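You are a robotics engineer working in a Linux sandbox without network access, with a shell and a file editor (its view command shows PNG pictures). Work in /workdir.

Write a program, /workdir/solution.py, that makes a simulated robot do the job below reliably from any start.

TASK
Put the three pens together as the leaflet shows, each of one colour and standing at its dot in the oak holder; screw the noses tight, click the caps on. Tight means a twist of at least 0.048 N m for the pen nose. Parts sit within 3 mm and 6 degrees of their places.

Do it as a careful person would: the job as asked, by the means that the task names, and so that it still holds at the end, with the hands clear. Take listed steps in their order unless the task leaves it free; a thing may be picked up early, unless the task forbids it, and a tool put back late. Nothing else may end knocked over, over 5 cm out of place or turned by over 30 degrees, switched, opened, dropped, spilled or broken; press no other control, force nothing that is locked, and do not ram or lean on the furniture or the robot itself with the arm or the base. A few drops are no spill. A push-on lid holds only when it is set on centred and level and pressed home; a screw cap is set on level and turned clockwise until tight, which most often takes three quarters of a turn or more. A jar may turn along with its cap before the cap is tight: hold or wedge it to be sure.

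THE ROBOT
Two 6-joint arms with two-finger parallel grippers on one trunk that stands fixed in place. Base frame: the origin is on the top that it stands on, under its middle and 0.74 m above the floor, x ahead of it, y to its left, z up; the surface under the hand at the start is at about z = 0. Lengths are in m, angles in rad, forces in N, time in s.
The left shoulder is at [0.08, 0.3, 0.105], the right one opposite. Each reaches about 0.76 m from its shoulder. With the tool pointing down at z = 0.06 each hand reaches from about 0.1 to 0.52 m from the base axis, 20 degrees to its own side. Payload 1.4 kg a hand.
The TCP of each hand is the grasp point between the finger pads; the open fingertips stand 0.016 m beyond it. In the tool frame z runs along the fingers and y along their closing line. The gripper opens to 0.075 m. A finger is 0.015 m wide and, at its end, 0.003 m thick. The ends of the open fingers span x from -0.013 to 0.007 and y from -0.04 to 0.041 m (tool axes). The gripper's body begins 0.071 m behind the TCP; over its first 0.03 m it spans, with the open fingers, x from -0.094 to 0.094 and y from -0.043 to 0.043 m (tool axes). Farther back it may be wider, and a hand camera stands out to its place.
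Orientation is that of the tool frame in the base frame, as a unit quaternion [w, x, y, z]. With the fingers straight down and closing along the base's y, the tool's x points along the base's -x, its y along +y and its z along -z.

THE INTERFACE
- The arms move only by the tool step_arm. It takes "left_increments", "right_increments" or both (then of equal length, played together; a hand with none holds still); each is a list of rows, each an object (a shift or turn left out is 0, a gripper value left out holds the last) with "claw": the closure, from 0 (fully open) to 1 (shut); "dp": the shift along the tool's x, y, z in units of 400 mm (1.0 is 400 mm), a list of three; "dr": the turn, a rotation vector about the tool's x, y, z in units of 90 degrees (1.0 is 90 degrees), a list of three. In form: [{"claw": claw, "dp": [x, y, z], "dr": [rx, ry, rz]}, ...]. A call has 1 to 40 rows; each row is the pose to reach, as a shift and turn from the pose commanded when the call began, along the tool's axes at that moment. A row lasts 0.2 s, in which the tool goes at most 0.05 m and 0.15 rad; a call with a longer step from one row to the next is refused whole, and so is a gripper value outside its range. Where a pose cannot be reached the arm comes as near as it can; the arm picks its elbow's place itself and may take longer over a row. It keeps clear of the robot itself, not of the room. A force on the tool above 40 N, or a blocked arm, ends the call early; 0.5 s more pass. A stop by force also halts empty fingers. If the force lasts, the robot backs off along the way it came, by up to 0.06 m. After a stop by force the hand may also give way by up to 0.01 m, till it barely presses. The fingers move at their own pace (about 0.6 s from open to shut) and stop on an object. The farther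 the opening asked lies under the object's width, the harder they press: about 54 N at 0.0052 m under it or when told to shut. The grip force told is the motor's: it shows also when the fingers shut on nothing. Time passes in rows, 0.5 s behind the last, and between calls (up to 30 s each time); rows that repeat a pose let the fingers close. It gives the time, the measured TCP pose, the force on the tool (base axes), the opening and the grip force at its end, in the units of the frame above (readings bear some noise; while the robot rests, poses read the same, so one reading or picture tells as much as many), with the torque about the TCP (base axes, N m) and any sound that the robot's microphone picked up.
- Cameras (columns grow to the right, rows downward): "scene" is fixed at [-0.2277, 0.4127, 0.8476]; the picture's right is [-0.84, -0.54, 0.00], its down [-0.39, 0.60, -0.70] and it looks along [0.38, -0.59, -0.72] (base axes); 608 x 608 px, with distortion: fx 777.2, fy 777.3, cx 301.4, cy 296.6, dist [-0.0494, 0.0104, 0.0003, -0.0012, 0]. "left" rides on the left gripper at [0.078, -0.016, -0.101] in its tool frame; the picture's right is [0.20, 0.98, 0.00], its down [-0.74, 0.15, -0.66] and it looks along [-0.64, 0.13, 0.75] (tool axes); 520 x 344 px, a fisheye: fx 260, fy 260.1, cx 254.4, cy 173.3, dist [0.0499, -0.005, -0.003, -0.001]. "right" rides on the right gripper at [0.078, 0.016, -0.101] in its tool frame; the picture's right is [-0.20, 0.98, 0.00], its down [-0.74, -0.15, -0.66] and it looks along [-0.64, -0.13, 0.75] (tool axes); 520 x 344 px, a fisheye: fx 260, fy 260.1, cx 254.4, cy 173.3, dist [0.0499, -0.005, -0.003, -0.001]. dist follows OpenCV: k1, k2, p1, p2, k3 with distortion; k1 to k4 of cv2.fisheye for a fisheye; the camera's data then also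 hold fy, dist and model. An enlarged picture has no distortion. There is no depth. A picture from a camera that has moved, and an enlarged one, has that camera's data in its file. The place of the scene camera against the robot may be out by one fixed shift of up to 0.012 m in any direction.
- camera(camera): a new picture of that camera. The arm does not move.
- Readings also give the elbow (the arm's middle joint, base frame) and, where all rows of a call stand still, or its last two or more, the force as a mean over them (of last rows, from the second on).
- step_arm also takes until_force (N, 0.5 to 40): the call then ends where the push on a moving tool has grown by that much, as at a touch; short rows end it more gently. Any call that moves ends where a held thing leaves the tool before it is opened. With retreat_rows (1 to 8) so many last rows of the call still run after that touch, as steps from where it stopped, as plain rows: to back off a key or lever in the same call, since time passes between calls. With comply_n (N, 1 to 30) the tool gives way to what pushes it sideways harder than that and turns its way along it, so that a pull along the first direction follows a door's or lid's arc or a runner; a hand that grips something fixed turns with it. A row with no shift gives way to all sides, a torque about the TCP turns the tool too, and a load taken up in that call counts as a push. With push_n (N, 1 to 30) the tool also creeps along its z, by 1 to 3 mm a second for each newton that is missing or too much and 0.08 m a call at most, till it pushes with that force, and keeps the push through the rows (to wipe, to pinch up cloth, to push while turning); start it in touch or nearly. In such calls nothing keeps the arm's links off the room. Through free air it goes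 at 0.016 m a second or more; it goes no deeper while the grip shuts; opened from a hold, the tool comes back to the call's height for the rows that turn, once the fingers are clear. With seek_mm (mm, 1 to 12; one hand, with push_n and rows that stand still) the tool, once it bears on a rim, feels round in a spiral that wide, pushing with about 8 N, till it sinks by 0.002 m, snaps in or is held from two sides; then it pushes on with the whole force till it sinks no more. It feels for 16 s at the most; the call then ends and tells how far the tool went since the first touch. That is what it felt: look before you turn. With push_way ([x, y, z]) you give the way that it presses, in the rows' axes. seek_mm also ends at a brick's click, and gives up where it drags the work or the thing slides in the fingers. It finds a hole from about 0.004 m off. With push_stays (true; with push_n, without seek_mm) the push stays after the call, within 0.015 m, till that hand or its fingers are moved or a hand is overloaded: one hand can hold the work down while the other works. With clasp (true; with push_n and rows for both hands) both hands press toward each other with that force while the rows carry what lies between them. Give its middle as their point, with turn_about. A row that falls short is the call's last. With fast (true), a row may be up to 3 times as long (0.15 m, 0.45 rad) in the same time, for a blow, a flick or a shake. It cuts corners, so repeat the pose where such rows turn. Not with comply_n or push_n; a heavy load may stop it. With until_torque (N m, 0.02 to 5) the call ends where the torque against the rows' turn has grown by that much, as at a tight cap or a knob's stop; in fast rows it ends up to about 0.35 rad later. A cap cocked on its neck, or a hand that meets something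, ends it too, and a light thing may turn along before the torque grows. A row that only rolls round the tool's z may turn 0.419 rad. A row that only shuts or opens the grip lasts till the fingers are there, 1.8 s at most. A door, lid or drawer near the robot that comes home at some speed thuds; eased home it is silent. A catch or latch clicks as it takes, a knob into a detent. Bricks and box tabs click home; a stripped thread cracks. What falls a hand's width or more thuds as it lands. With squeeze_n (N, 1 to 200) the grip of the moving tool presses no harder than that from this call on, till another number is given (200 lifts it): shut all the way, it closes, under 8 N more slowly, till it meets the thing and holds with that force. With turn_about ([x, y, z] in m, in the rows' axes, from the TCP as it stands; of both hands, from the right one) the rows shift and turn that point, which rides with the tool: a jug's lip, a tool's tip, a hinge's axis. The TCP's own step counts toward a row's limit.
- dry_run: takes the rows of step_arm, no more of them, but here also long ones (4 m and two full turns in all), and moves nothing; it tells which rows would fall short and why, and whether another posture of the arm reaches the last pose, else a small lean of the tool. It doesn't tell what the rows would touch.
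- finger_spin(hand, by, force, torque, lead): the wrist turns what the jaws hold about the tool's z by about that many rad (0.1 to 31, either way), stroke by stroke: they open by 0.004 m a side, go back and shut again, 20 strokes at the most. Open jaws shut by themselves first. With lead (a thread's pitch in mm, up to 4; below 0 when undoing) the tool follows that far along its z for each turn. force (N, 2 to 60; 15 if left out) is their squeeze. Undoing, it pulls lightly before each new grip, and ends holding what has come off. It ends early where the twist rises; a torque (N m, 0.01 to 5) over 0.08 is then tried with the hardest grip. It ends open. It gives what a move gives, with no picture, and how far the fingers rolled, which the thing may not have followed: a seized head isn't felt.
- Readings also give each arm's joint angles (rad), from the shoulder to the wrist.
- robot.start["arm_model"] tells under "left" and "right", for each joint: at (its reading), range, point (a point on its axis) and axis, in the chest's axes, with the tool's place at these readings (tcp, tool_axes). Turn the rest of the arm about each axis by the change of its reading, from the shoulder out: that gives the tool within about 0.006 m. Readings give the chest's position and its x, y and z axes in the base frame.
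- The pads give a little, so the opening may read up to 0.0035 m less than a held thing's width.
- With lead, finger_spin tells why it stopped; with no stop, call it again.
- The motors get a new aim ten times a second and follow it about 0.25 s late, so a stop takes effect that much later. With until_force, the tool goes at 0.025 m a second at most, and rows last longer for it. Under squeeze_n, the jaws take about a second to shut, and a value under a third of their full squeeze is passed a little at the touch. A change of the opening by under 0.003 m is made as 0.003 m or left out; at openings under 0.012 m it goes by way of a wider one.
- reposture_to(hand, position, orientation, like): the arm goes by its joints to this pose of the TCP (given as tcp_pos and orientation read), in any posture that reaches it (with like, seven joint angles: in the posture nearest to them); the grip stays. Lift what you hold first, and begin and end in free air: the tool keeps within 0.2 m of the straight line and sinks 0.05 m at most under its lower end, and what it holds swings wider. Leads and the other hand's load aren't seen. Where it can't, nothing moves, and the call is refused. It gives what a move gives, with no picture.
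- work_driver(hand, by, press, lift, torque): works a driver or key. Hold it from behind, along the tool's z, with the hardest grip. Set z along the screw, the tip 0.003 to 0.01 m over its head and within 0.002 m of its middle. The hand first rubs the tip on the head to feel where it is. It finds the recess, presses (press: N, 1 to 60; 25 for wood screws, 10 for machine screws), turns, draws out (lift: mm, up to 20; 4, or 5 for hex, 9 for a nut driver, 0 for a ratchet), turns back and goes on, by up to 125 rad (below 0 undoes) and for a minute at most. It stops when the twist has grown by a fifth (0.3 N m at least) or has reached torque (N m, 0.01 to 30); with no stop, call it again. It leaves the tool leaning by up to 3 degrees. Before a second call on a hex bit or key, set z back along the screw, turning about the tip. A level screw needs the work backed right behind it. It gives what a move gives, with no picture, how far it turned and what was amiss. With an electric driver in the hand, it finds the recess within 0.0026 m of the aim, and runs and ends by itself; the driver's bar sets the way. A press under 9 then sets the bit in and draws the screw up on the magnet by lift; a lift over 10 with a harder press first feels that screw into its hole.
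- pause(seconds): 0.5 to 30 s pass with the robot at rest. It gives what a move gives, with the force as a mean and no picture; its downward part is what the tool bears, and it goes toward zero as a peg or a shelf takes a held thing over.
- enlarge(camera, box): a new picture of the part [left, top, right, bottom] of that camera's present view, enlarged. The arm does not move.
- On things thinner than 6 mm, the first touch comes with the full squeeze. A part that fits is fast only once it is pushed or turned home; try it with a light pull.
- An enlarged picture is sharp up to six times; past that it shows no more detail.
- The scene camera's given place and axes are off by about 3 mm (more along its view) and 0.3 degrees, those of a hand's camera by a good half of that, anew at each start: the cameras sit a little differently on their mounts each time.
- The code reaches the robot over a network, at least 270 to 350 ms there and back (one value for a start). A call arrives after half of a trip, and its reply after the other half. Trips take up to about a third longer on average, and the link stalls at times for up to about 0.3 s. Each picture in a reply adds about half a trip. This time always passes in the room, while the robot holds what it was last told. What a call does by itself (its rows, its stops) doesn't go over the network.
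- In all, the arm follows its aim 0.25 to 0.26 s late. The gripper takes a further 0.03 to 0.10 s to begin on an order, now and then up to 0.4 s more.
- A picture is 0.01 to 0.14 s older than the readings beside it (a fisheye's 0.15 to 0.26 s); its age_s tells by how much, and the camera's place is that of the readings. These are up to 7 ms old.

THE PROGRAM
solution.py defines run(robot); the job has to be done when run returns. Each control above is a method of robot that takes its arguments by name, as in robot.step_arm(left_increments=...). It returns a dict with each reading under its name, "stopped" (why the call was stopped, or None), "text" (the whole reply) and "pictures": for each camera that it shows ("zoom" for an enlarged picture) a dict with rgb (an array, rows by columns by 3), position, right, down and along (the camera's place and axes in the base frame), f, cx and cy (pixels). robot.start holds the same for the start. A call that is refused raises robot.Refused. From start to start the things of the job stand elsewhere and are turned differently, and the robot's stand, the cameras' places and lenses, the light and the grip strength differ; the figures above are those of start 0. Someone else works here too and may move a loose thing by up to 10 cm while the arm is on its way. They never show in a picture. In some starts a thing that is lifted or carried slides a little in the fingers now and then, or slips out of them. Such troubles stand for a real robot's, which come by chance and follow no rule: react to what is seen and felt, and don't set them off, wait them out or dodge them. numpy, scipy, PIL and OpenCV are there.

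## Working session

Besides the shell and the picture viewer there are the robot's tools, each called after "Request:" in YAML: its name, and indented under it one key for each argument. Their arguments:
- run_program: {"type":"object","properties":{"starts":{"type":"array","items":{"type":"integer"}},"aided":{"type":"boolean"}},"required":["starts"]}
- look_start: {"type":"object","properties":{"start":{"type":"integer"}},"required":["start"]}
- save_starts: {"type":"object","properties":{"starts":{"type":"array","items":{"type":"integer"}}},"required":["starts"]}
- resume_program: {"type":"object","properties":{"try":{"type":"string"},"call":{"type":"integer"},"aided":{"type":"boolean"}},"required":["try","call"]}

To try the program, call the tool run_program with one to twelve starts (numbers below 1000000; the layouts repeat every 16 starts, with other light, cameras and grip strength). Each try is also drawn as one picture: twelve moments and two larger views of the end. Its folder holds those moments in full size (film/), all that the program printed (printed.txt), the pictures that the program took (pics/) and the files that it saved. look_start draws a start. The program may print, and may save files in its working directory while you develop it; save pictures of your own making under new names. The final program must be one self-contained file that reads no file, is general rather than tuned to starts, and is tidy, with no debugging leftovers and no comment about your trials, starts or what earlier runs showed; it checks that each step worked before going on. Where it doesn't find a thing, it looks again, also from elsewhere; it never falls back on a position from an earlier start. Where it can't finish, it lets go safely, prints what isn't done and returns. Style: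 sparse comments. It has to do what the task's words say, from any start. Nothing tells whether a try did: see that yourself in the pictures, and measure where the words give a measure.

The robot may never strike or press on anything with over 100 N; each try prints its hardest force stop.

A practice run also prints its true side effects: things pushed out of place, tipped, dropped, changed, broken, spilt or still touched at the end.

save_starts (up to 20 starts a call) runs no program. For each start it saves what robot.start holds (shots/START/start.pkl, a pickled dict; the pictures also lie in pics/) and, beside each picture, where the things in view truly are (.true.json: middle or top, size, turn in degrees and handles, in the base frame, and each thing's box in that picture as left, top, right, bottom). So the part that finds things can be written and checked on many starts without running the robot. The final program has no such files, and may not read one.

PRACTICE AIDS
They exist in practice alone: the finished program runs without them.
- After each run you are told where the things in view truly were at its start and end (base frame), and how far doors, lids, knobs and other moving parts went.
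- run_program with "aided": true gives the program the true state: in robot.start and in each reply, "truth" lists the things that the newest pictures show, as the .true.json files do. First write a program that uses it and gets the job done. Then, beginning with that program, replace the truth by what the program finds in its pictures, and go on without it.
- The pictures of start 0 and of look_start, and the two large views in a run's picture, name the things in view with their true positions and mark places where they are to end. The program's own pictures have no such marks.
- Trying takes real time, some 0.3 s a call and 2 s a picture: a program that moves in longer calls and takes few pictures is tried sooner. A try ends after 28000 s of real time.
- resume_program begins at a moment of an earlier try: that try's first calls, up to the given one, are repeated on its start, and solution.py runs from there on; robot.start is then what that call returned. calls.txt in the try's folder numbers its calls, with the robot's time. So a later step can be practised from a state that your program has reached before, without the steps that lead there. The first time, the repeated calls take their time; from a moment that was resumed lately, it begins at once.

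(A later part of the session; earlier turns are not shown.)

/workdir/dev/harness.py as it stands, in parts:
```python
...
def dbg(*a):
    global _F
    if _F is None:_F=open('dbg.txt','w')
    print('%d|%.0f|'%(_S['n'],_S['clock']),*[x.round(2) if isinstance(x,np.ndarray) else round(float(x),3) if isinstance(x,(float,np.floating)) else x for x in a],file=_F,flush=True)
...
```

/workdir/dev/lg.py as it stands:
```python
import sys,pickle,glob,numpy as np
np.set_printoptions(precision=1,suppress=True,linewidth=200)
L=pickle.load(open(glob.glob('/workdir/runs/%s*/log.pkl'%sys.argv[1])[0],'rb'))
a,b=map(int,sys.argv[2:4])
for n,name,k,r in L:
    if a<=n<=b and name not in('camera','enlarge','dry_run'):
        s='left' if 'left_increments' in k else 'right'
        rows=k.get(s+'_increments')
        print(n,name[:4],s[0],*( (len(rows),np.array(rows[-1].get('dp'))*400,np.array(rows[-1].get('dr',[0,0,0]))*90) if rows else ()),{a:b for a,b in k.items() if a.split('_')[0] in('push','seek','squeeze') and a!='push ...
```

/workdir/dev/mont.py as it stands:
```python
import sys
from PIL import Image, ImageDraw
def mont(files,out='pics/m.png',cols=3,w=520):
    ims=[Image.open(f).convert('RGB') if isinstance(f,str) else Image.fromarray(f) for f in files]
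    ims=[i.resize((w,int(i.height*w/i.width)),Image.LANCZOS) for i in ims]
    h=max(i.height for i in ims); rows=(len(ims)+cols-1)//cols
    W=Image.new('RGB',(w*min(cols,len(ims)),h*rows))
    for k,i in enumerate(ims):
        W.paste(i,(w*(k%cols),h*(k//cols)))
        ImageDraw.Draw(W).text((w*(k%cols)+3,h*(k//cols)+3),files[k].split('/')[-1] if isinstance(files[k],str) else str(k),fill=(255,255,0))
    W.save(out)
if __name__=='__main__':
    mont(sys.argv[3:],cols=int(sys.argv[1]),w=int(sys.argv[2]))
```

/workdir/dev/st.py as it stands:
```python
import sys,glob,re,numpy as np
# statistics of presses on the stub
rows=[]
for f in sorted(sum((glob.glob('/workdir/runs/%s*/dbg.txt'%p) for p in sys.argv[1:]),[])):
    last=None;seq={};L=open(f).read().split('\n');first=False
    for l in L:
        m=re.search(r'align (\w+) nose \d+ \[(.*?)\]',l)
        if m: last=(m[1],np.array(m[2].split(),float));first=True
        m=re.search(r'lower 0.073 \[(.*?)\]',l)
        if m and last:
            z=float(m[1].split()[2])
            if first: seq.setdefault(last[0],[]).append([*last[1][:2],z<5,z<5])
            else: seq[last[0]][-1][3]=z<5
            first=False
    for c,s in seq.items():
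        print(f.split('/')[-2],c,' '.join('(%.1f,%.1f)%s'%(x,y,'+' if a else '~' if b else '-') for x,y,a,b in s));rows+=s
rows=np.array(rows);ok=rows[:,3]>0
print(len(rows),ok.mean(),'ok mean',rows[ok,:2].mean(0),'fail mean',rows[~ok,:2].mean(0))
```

```bash
cd /workdir; sed -n 268,282p runs/048_start21/dbg.txt; echo ...; sed -n 366,398p runs/048_start21/dbg.txt; python3 dev/lg.py 048_start21 321 342
```

```text
261|390| travel right [ 0.2  -0.16  0.17] cost 0.023 23 top 0.193
263|397|   look right holder True 0.954 124 [-2.94  2.94  2.19  0.95  0.39  0.16]
264|397| choice left 0.2 -90.859 [199.97  38.49 145.  ] 0.008
265|397| travel left [0.2  0.04 0.14] cost 0.021 21 top 0.171
267|404|   look left holder False 0.892 182 [ 1.26  0.18 -0.35 -0.01 -0.18  0.21]
268|406|     settled 1 [ 0.22  0.42 -0.89]
269|406|   look right holder False 0.949 111 [-0.1   0.    0.2   0.04  0.01 -0.05]
271|406|   look left holder False 0.892 182 [ 0.05 -0.01 -0.05 -0.   -0.01 -0.02]
272|406|     sight right red barrel 0.893 75 [-0.41 -0.09] lean -0.08
272|406|     sight left red barrel 1.0 64 [0.42 0.63] lean -0.181
272|406|     sight right red refill 0.958 46 [ 0.31 -0.43] lean 0.051
272|406|     sight left red refill 0.88 44 [ 1.21 -1.1 ] lean -0.371
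272|406|   hold [ 0.33 -0.06  1.93] [-19.43   0.08 -53.9 ] rise 0.503
272|406| align red refill 0 [ 0.8   1.29 -2.96] tilt [-0.13 -0.01]
272|406|     settled 0 [ 0.8   1.29 -2.96]
...
321|450|     sight right red barrel 0.929 78 [ 0.13 -0.38] lean -0.105
321|450|     sight left red barrel 0.984 63 [-0.22  0.55] lean -0.269
321|450|     sight right red refill 0.87 47 [ 0.1  -0.04] lean 0.217
321|450|     sight left red refill 0.865 45 [ 0.26 -0.3 ] lean -0.822
321|450|   hold [ 9.65 -0.69  9.16] [-12.47  -0.23 -55.93] rise 0.63
321|450| align red refill 5 [ 0.51  0.6  -1.84] tilt [-0.9  -0.02]
322|454| lower 0.076 [-0.12  0.43 -0.6 ] F [-0.6  1.3  2.5]
323|460| lower 0.028 [42.9   7.33 26.69] F [ 3.  -1.3 18.4]
327|471|     settled 3 [ 0.01 -0.18 -0.73]
328|471|   look right holder False 1.0 131 [ 0.12 -0.09  0.11 -0.01 -0.06 -0.02]
330|471|   look left holder False 0.898 184 [-0.04 -0.01 -0.06 -0.01  0.01 -0.02]
331|471|     sight right red barrel 0.768 63 [0.78 0.48] lean -0.082
331|471|     sight left red barrel 0.984 63 [0.75 0.43] lean -0.309
331|471|     sight right red refill 0.362 29 [-0.58  0.44] lean -0.041
331|471|     sight left red refill 0.75 30 [ 0.63 -0.32] lean -1.782
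331|471|   hold [11.57 -1.51  9.97] [-10.73  -0.31 -56.29] rise 0.64
331|471| align red refill 0 [ 0.18 -1.78 -1.84] tilt [-1.69 -0.04]
333|477|     settled 2 [ 0.6  -0.11  0.11]
334|477|   look right holder False 0.977 130 [-0.   -0.01  0.26  0.05 -0.04 -0.04]
336|477|   look left holder False 0.874 180 [ 0.    0.    0.   -0.02  0.   -0.  ]
337|477|     sight right red barrel 0.774 65 [-0.11 -0.04] lean -0.074
337|477|     sight left red barrel 0.956 43 [-0.11  0.61] lean 0.024
337|477|     sight right red refill 0.37 20 [ 0.46 -0.25] lean 0.015
337|477|     sight left red refill 0.731 38 [-1.51 -0.5 ] lean 0.628
337|477|   hold [12.44 -0.67 10.73] [-11.34  -0.28 -56.17] rise 0.614
337|477| align red refill 1 [-0.54  0.64 -1.03] tilt [0.47 0.08]
338|482| lower 0.076 [ 0.05  0.19 -0.3 ] F [3.  2.4 3.9]
339|488| lower 0.028 [-0.54  0.64  0.45] F [2.1 2.9 2.5]
343|493|   look left holder False 0.898 184 [ 0.01 -0.07  0.08 -0.05 -0.    0.  ]
344|493|     sight left red refill 0.688 22 [ 1.82 -4.31] lean -0.164
344|493| CHECK red refill [ 1.82 -4.31] 0.164 0.688
344|493| TROUBLE the red refill does not sit in its place
347|496| travel right [ 0.2  -0.16  0.15] cost 0.008 8 top 0.162
322 step r 6 [ 0.4  0.4 12.7] [ 1.2  2.  -0.1]  p [ 201.2 -157.6  162.3] q6 0.778 F [-0.6, 1.3, 2.5] M [-0.06, -0.03, -0.09] gap 4.4 
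323 step r 26 [ 6.1 -3.9 42.7] [-0.1 -2.2  0.4]  p [ 229.1 -154.3  140.8] q6 0.763 F [3.0, -1.3, 18.4] M [-0.26, 0.29, 0.09] gap 4.5 
324 step r 18 [-10.7   8.2 -63.8] [-0.4  1.8  0.1]  p [ 200.9 -157.3  174.4] q6 0.778 F [-2.2, -3.3, -4.0] M [0.02, -0.07, -0.01] gap 4.4 
325 step r 6 [ 0.7 -5.2  7.7] [-0.4 -0.8 -0.4]  p [ 201.6 -158.2  171.7] q6 0.778 F [1.6, 3.6, 3.6] M [-0.1, -0.01, -0.05] gap 4.4 
326 step r 6 [ 0.3 -0.   0. ] [ 0.   0.  -0.1]  p [ 201.  -158.8  171.3] q6 0.784 F [1.9, 3.2, 4.4] M [-0.09, 0.0, -0.05] gap 4.4 
327 step r 6 [ 0.1  0.2 -0.1] [-0.1  0.  -0.1]  p [ 200.8 -158.4  170.7] q6 0.778 F [2.0, 3.6, 3.5] M [-0.08, 0.01, -0.05] gap 4.4 
332 step r 6 [-2.8  1.8 -0.7] [0.1 1.8 0. ]  p [ 204.1 -156.6  172.2] q6 0.763 F [1.3, 3.2, 3.3] M [-0.04, 0.04, -0.04] gap 4.4 
333 step r 6 [ 0.2 -0.  -0.1] [-0.1  0.   0. ]  p [ 203.8 -156.6  172.5] q6 0.764 F [2.0, 3.1, 3.4] M [-0.08, 0.04, -0.07] gap 4.4 
338 step r 6 [-1.3 -3.2  8.4] [ 1.  -1.6  0.3]  p [ 204.1 -157.3  164.3] q6 0.764 F [3.0, 2.4, 3.9] M [0.0, 0.12, -0.02] gap 4.4 
339 step r 26 [10.4  0.3 46.8] [-0.6  0.5  0. ]  p [ 203.6 -156.8  117. ] q6 0.766 F [2.1, 2.9, 2.5] M [-0.04, 0.09, -0.02] gap 4.4 
340 repo r  p [ 203.4 -156.6  116.9] q6 0.768 F [-0.5, 1.2, 0.5] M [0.01, -0.03, 0.0] gap 4.4 
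341 step r 3 [ 0. -0. -0.] [-0. -0.  0.]  p [ 203.3 -156.5  116.9] q6 0.768 F [0.1, 0.2, 1.1] M [0.03, 0.0, -0.02] gap 30.4 
342 step r 7 [ -5.7   2.  -27.3] [ 0.1  0.1 -0.1]  p [ 203.2 -156.8  141.6] q6 0.766 F [-3.6, -2.7, -3.3] M [0.05, -0.05, 0.01] gap 30.4 
```

```bash
cd /workdir; cat > dev/hs.py <<'E'
import sys,glob,re,numpy as np
np.set_printoptions(precision=2,suppress=True,linewidth=200)
D={}
for f in sorted(sum((glob.glob('/workdir/runs/%s*/dbg.txt'%p) for p in sys.argv[1:]),[])):
    cur=None
    for l in open(f):
        m=re.search(r'shut (\w+) (\w+) (\S+)',l)
        if m: cur=dict(run=f.split('/')[-2],c=m[1],k=m[2],h=[],r=[],l=[]);D.setdefault(m[2],[]).append(cur)
        m=re.search(r'  hold \[(.*?)\] \[(.*?)\] rise (\S+)',l)
        if m and cur: cur['h'].append(np.array((m[1]+' '+m[2]+' '+m[3]).split(),float))
        m=re.search(r'sight (\w+) (\w+) (\w+) (\S+) (\d+) \[(.*?)\] lean (\S+)',l)
        if m and cur and m[3]==cur['k']: cur[m[1][0]].append(np.array((m[6]+' '+m[7]+' '+m[4]).split(),float))
for k,cs in D.items():
    cs=[c for c in cs if c['h']]
    print(k,len(cs))
    P=lambda n,a:print('  %-22s'%n,*[np.percentile(a,p,axis=0) for p in (0,5,50,95,100)])
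    P('first hold',[c['h'][0][:3] for c in cs]);P('first axis',[c['h'][0][3:5] for c in cs])
    P('first right',[c['r'][0][[0,1,3]] for c in cs]);P('first left',[c['l'][0] for c in cs])
    P('later right',[r[[0,1,3]] for c in cs for r in c['r'][1:]]);P('later left',[r for c in cs for r in c['l'][1:len(c['h'])]])
    P('drift',[(h-c['h'][0])[:4] for c in cs for h in c['h'][1:]])
    P('n',[len(c['h']) for c in cs])
    for c in cs:
        d=np.abs(np.array(c['h'])-c['h'][0])
        if d[:,:3].max()>2.5: print('     ',c['run'],c['c'],d.max(0)[:4],len(d))
E
python3 dev/hs.py 045 048
```

```text
barrel 72
  first hold             [-5.1  -4.06 -3.86] [-4.1  -1.8  -2.67] [-1.75  0.4  -0.68] [0.47 2.35 0.69] [3.02 3.68 1.24]
  first axis             [-22.42  -0.87] [-21.45  -0.25] [-19.95   0.03] [-18.78   0.31] [-17.9    0.54]
  first right            [-2.5  -6.42  0.55] [-0.61 -5.06  0.61] [0.29 1.62 0.76] [1.12 1.94 0.85] [1.2  3.41 0.9 ]
  first left             [-0.25 -0.85 -1.77  0.77] [ 0.19  0.17 -0.93  0.79] [0.91 0.76 0.33 0.89] [2.   1.34 1.93 0.92] [2.23 2.87 2.71 0.92]
  later right            [-1.44 -1.21  0.58] [-0.09 -0.29  0.67] [-0.01  0.52  0.79] [0.18 0.9  0.9 ] [2.02 1.39 0.98]
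  later left             [-0.87 -1.57 -0.69  0.75] [-0.55 -0.32 -0.33  0.84] [-0.06 -0.02  0.01  0.91] [0.19 0.17 0.5  0.96] [0.47 1.45 0.92 1.  ]
  drift                  [-0.51 -1.48 -0.85 -1.04] [-0.29 -0.18 -0.47 -0.53] [ 0.21  0.04 -0.02 -0.03] [0.88 0.38 0.37 0.44] [1.21 2.41 1.96 0.69]
  n                      2.0 2.0 3.0 7.450000000000003 9.0
refill 66
  first hold             [-5.74 -2.34 -3.25] [-4.51 -2.13 -1.22] [-1.58  0.16  0.43] [0.83 2.42 2.12] [2.51 3.81 4.23]
  first axis             [-20.94  -0.26] [-20.61  -0.11] [-19.69   0.07] [-18.33   0.23] [-18.16   0.33]
  first right            [-0.42 -0.68  0.87] [-0.23 -0.58  0.88] [ 0.38 -0.18  0.93] [0.92 0.48 0.98] [1.19 0.93 1.  ]
  first left             [-0.3  -2.52 -1.77  0.79] [ 0.46 -1.59 -1.06  0.84] [1.48 0.23 0.01 0.96] [2.89 0.8  1.07 1.  ] [3.71 0.99 1.53 1.  ]
  later right            [-0.58 -2.26  0.36] [-0.06 -2.    0.85] [ 0.   -1.07  0.93] [0.05 0.51 1.  ] [0.46 1.96 1.  ]
  later left             [-1.51 -1.45 -2.04  0.72] [-0.62 -0.54 -0.7   0.81] [-0.05  0.21 -0.04  0.96] [0.28 0.8  0.39 1.  ] [1.12 2.13 1.31 1.  ]
  drift                  [-1.28 -1.45 -2.51 -1.35] [-0.23 -0.09 -0.98 -0.31] [ 0.22  0.02 -0.15  0.08] [1.59 0.14 0.79 0.86] [12.11  0.25  8.8   8.7 ]
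  n                      2.0 2.0 3.0 8.0 13.0
      048_start21 red [12.11  1.45  8.8   8.7 ] 13
      048_start22 red [1.28 0.1  2.51 0.42] 8
nose 57
  first hold             [-3.54 -1.99 -3.07] [-2.86 -1.91 -1.86] [-1.29  0.48 -0.36] [0.37 2.38 0.81] [1.33 3.51 1.32]
  first axis             [-0.32 -0.53] [-0.29 -0.25] [0.03 0.02] [0.29 0.3 ] [0.45 0.42]
  first right            [-0.73 -0.24  0.74] [-0.54 -0.15  0.89] [0.26 0.12 1.  ] [1.11 0.7  1.  ] [1.23 1.03 1.  ]
  first left             [-1.25 -0.73 -0.1   0.82] [-0.43 -0.31 -0.06  0.86] [0.81 0.38 0.01 0.95] [2.2  1.17 0.1  1.  ] [2.97 2.16 0.15 1.  ]
  later right            [-0.42 -2.38  0.65] [-0.09 -1.68  0.78] [ 0.   -0.58  1.  ] [0.08 0.38 1.  ] [0.51 1.58 1.  ]
  later left             [-0.97 -0.69 -0.1   0.5 ] [-0.44 -0.13 -0.05  0.88] [-0.03  0.15 -0.    0.98] [0.33 0.57 0.07 1.  ] [1.03 1.61 0.12 1.  ]
  drift                  [-0.88 -0.3  -1.64 -0.85] [-0.32 -0.12 -0.52 -0.23] [ 0.25  0.06 -0.04 -0.01] [1.31 0.34 0.37 0.4 ] [1.73 0.45 1.   0.83]
  n                      3.0 3.0 5.0 24.799999999999983 51.0
cap 39
  first hold             [-3.02 -2.33 -2.21] [-2.5  -1.6  -1.99] [-0.9   0.38 -0.75] [0.38 2.   0.26] [0.81 2.18 0.48]
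  first axis             [-12.14  -0.52] [-11.77  -0.23] [-10.77   0.06] [-9.57  0.36] [-9.16  0.56]
  first right            [-0.8  -0.07  0.72] [-0.6   0.01  0.76] [0.14 0.55 0.81] [1.03 0.93 0.98] [1.42 1.09 1.  ]
  first left             [-0.67 -0.1  -0.73  0.71] [-0.59  0.4  -0.35  0.76] [0.24 0.84 0.73 0.82] [1.27 1.43 1.98 0.99] [1.79 2.   2.27 1.  ]
  later right            [-0.3  -1.65  0.7 ] [-0.16 -1.57  0.75] [ 0.01 -0.21  0.8 ] [0.13 0.84 0.96] [0.15 1.09 1.  ]
  later left             [-1.   -0.17 -2.64  0.73] [-0.68 -0.07 -1.92  0.74] [ 0.1   0.2  -0.43  0.8 ] [0.8  0.63 1.58 0.94] [0.99 1.86 1.97 0.98]
  drift                  [-0.71 -0.65 -1.39 -1.7 ] [-0.65 -0.36 -0.63 -1.57] [ 0.25 -0.03 -0.07  0.55] [0.8  0.2  0.25 1.92] [1.27 0.26 0.34 2.56]
  n                      1.0 1.0 2.0 4.0 6.0
```

```bash
cd /workdir; python3 dev/mont.py 3 520 runs/048_start21/ov_0272_lrefill.jpg runs/048_start21/ov_0289_lrefill.jpg runs/048_start21/ov_0306_lrefill.jpg $(ls runs/048_start22/ov_*lrefill.jpg | sed -n '1p;4p;11p')
```

```text
(no output)
```

View /workdir/pics/m.png

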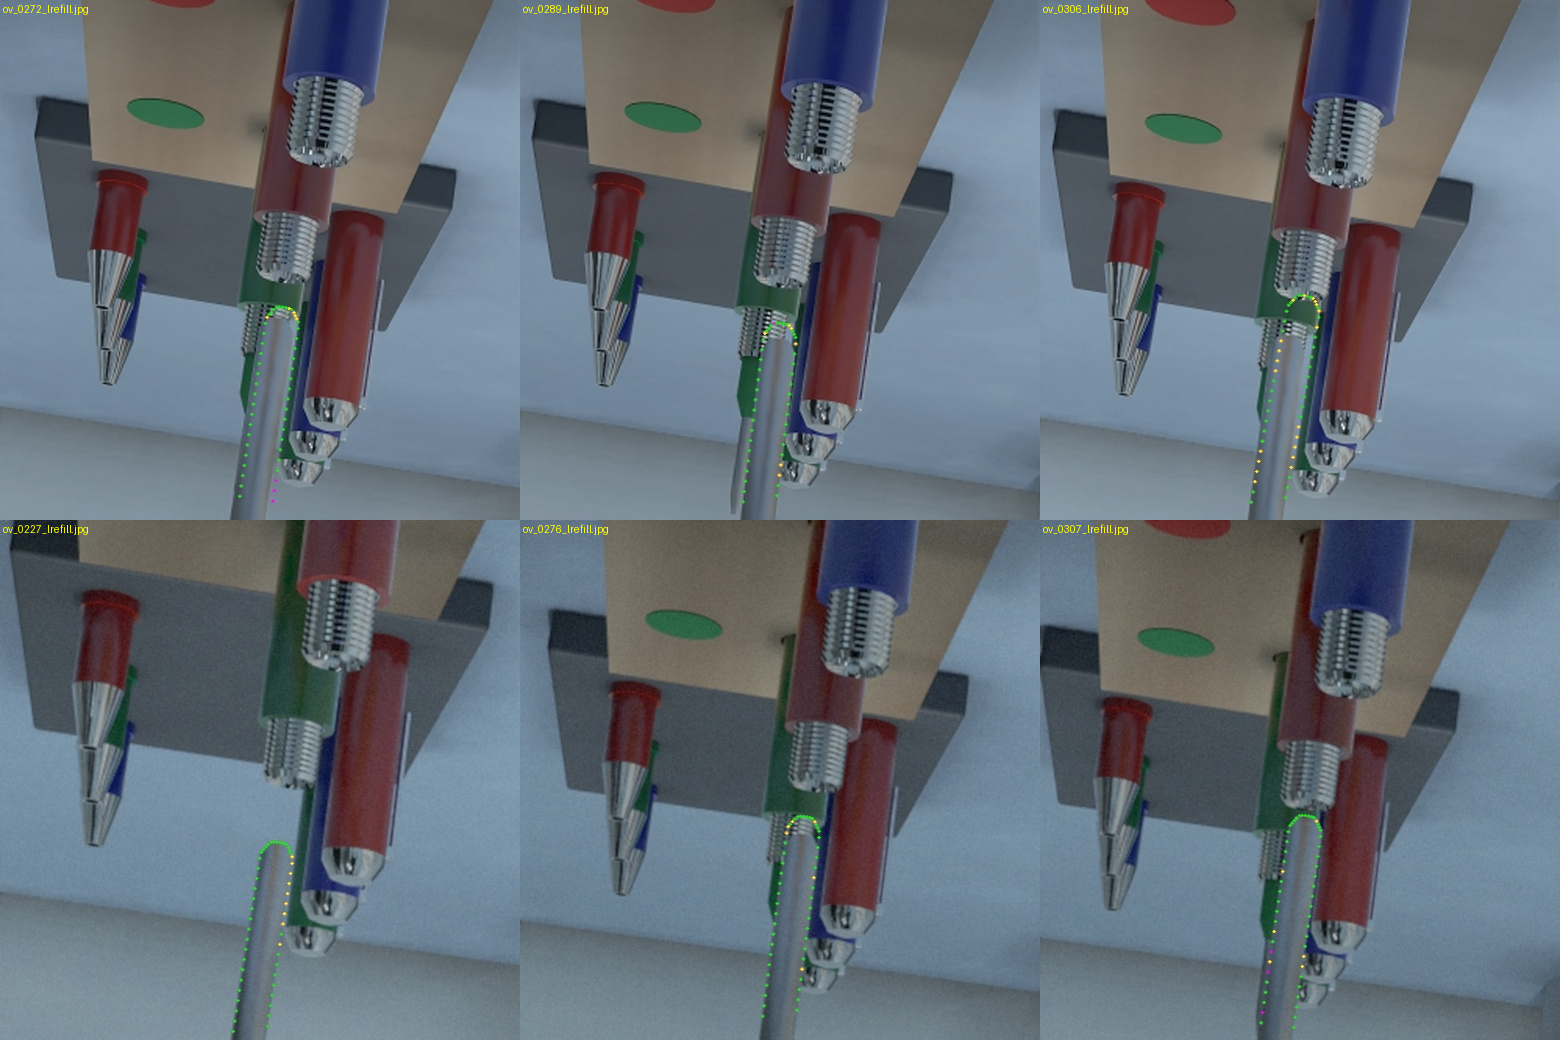

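```bash
cd /workdir; python3 dev/st.py 045 047 048 | cut -c1-230; grep -h "choice left" runs/048*/dbg.txt | awk '{print int($5), $6,$7,$8,$9,$NF}' | awk '{print $1, $NF}' | sort | uniq -c
```

```text
045_start10 green (-0.4,-0.4)- (-0.0,-0.2)- (-0.2,0.1)- (-0.2,-0.5)- (0.4,-0.3)- (0.1,-0.4)- (-0.2,0.0)- (-0.0,-0.3)- (0.6,0.1)~
045_start10 red (-0.1,0.5)+
045_start10 blue (-0.3,-0.3)- (0.1,-0.4)+
045_start11 green (-0.3,0.2)+
045_start11 red (-0.0,-0.3)+
045_start11 blue (0.1,-0.3)+
045_start12 green (0.1,0.5)+
045_start12 red (-0.0,-0.1)+
045_start12 blue (0.3,0.5)+
045_start13 green (-0.1,-0.5)+
045_start13 red (0.2,-0.4)- (-0.1,-0.4)~
045_start13 blue (0.1,-0.0)+
045_start14 green (-0.3,-0.3)- (0.0,-0.4)- (-0.3,-0.2)+
045_start14 red (0.0,-0.3)+
045_start14 blue (-0.1,-0.1)- (-0.0,-0.1)- (0.0,-0.5)- (0.2,-0.1)- (-0.3,-0.2)- (0.0,0.1)- (0.2,0.2)- (-0.1,-0.1)~
045_start5 green (0.2,0.3)- (0.0,0.1)+
045_start5 red (-0.1,0.4)+
045_start5 blue (0.4,-0.2)+
045_start8 green (0.2,0.5)+
045_start8 red (-0.2,-0.1)+
045_start8 blue (-0.1,0.2)+
045_start9 green (0.3,0.2)+
045_start9 red (-0.0,0.4)+
045_start9 blue (-0.3,0.1)+
048_start16 green (-0.1,0.2)+
048_start16 red (-0.1,-0.0)+
048_start16 blue (-0.2,0.3)+
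048_start17 green (-0.0,-0.1)+
048_start17 red (-0.4,-0.2)- (-0.1,0.4)+
048_start17 blue (-0.3,0.0)- (-0.1,-0.1)+
048_start18 green (0.3,-0.1)~
048_start18 red (-0.5,-0.3)~
048_start18 blue (0.3,-0.6)~
048_start19 green (0.0,0.1)- (0.1,-0.0)+
048_start19 red (0.2,0.1)+
048_start19 blue (0.1,0.2)+
048_start20 green (-0.0,-0.4)+
048_start20 red (0.4,-0.1)+
048_start20 blue (0.2,0.2)~
048_start22 green (0.2,0.3)+
048_start22 red (-0.0,-0.2)- (0.4,0.1)+
048_start22 blue (-0.0,0.1)+
048_start23 green (0.1,0.2)+
048_start23 red (-0.5,0.1)+
048_start23 blue (-0.5,-0.3)+
048_start24 green (-0.2,-0.2)- (0.1,-0.1)- (-0.6,-0.0)- (-0.2,-0.3)- (-0.4,-0.2)- (0.0,-0.5)- (-0.2,-0.4)- (-0.2,-0.4)- (0.0,-0.2)- (0.0,-0.3)- (-0.2,-0.5)- (-0.1,-0.5)- (-0.3,-0.3)- (-0.2,-0.4)~
048_start24 red (-0.1,-0.5)- (-0.4,-0.1)- (-0.4,0.1)- (0.1,-0.3)- (-0.5,-0.3)- (-0.2,-0.3)- (-0.3,-0.4)- (-0.2,-0.5)- (-0.2,0.1)- (-0.2,0.0)- (-0.4,-0.2)- (-0.4,-0.2)- (-0.3,-0.3)- (-0.2,-0.3)- (-0.1,-0.4)+
048_start24 blue (-0.5,0.0)- (-0.2,-0.1)- (0.3,-0.3)+
048_start25 green (-0.1,-0.2)~
048_start25 red (-0.3,-0.2)~
048_start25 blue (0.2,0.3)- (-0.5,0.1)- (0.3,0.1)- (0.4,0.1)- (-0.0,0.0)- (0.4,-0.1)~
048_start26 green (-0.1,-0.5)- (-0.0,-0.1)+
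048_start26 red (0.1,-0.3)+
048_start26 blue (-0.3,0.0)~
048_start27 green (-0.0,-0.2)+
048_start27 red (-0.2,-0.3)- (0.1,0.2)- (-0.5,-0.3)- (-0.1,-0.0)+
048_start27 blue (-0.5,-0.2)- (-0.4,-0.1)- (-0.5,-0.2)- (0.1,-0.4)- (-0.5,0.1)- (-0.4,-0.2)- (-0.4,-0.4)- (-0.1,-0.0)~
126 0.4523809523809524 ok mean [ 0.0045614  -0.02438596] fail mean [-0.15898551 -0.18623188]
      8 -80 0.008
     20 -81 0.008
      4 -82 0.008
      8 -83 0.008
      4 -84 0.008
     16 -87 0.008
     40 -88 0.008
      8 -89 0.008
     21 -90 0.008
      8 -91 0.008
```

```bash
cd /workdir; f=$(ls shots/*/pics/*scene*.true.json 2>/dev/null | head -1); echo $f; python3 -c "
import json,sys
d=json.load(open('$f'))
d=d if isinstance(d,list) else list(d.values())[0]
for t in d: print({k:v for k,v in t.items() if k!='box'})
" | cut -c1-260; grep -h -A3 "align [a-z]* cap" runs/04[58]*/dbg.txt | grep "lower 0.076" | sed 's/.*\[\(.*\)\] F.*/\1/' | awk '{printf "%.1f ", $3}'; grep -h "snap" runs/048*/dbg.txt | wc -l
```

```text
shots/0/pics/000_scene.true.json
0.5 0.0 0.3 0.6 0.7 0.6 0.7 0.9 0.5 0.6 1.2 1.8 1.0 0.5 1.1 0.7 0.2 5.4 -0.4 0.8 0.6 0.6 1.1 1.1 0.5 6.5 0.4 0.3 0.6 0.2 -0.2 1.1 0.6 0.2 0.4 0.7 0.1 0.1 0.1 0.7 0.7 33Traceback (most recent call last):
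  File "<string>", line 5, in <module>
    for t in d: print({k:v for k,v in t.items() if k!='box'})
             ^
TypeError: 'float' object is not iterable
```

```bash
cd /workdir; python3 -c "
import json,sys
d=json.load(open('shots/0/pics/000_scene.true.json'))
for k,v in d.items():
    if isinstance(v,list) and v and isinstance(v[0],dict):
        for t in v: print({k:v for k,v in t.items() if k!='box'})
    else: print(k,v)
" | cut -c1-250; grep -l "lower 0.076 \[.* 6.[45]" runs/04[58]*/dbg.txt; grep -h -B2 -A8 "lower 0.076 \[.* 6.[45][0-9]*\]" runs/04[58]*/dbg.txt | cut -c1-170 | head -30
```

```text
time_s 0.0
{'name': 'pen barrel', 'centre': [0.217, 0.075, 0.043], 'size': [0.013, 0.013, 0.076], 'yaw': -90.0, 'tilt': 0, 'foot_top_z': [0.005, 0.081]}
{'name': 'pen refill', 'centre': [0.153, 0.025, 0.057], 'size': [0.006, 0.006, 0.104], 'yaw': -90.0, 'tilt': 0, 'foot_top_z': [0.005, 0.109]}
{'name': 'pen barrel', 'centre': [0.217, 0.025, 0.043], 'size': [0.013, 0.013, 0.076], 'yaw': -90.0, 'tilt': 0, 'foot_top_z': [0.005, 0.081]}
{'name': 'pen refill', 'centre': [0.153, 0.075, 0.057], 'size': [0.006, 0.006, 0.104], 'yaw': -90.0, 'tilt': 0, 'foot_top_z': [0.005, 0.109]}
{'name': 'pen barrel', 'centre': [0.217, 0.125, 0.043], 'size': [0.013, 0.013, 0.076], 'yaw': -90.0, 'tilt': 0, 'foot_top_z': [0.005, 0.081]}
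{'name': 'pen refill', 'centre': [0.153, 0.125, 0.057], 'size': [0.006, 0.006, 0.104], 'yaw': -90.0, 'tilt': 0, 'foot_top_z': [0.005, 0.109]}
{'name': 'pen nose', 'centre': [0.153, -0.445, 0.03], 'size': [0.014, 0.014, 0.036], 'yaw': -90.0, 'tilt': 0, 'foot_top_z': [0.012, 0.048]}
{'name': 'pen cap', 'centre': [0.218, -0.395, 0.042], 'size': [0.016, 0.017, 0.059], 'yaw': -90.0, 'tilt': 0, 'foot_top_z': [0.012, 0.071]}
{'name': 'pen nose', 'centre': [0.153, -0.345, 0.03], 'size': [0.014, 0.014, 0.036], 'yaw': -90.0, 'tilt': 0, 'foot_top_z': [0.012, 0.048]}
{'name': 'pen cap', 'centre': [0.218, -0.345, 0.042], 'size': [0.016, 0.017, 0.059], 'yaw': -90.0, 'tilt': 0, 'foot_top_z': [0.012, 0.071]}
{'name': 'pen nose', 'centre': [0.153, -0.395, 0.03], 'size': [0.014, 0.014, 0.036], 'yaw': -90.0, 'tilt': 0, 'foot_top_z': [0.012, 0.048]}
{'name': 'pen cap', 'centre': [0.218, -0.445, 0.042], 'size': [0.016, 0.017, 0.059], 'yaw': -90.0, 'tilt': 0, 'foot_top_z': [0.012, 0.071]}
{'name': 'leaflet', 'centre': [0.341, -0.048, 0.133], 'size': [0.42, 0.193, 0.265], 'yaw': -89.0, 'tilt': 0, 'foot_top_z': [0.0, 0.265]}
{'name': 'magazine file', 'centre': [0.475, -0.68, 0.155], 'size': [0.095, 0.25, 0.31], 'yaw': -92.0, 'tilt': 0, 'foot_top_z': [0.0, 0.31]}
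runs/048_start23/dbg.txt
963|1742| align green cap 0 [-1.    0.09  0.65] tilt [1.06 0.21]
964|1748| lower 0.1 [0.1  0.18 0.18] F [1.8 1.8 2.9]
965|1752| lower 0.076 [-0.49 -0.02  6.51] F [0.6 0.3 8.6]
966|1756|     settled 0 [-0.31  0.3   0.59]
967|1756|   look right holder False 0.95 134 [ 0.09  0.29 -0.07  0.08  0.01  0.02]
969|1756|   look left holder False 0.979 190 [ 0.06 -0.09  0.05 -0.02 -0.02  0.  ]
970|1756|     sight right green nose 0.793 46 [ 0.52 -0.5 ] lean 0.03
970|1756|     sight left green nose 0.875 42 [0.35 0.15] lean 0.085
970|1756|     sight right green cap 0.923 24 [-0.15 -0.18] lean 0.006
970|1756|     sight left green cap 0.938 30 [0.99 0.55] lean -2.641
970|1756|   hold [-1.03 -0.81 -1.88] [ -8.66  -0.2  -56.64] rise 0.277
```

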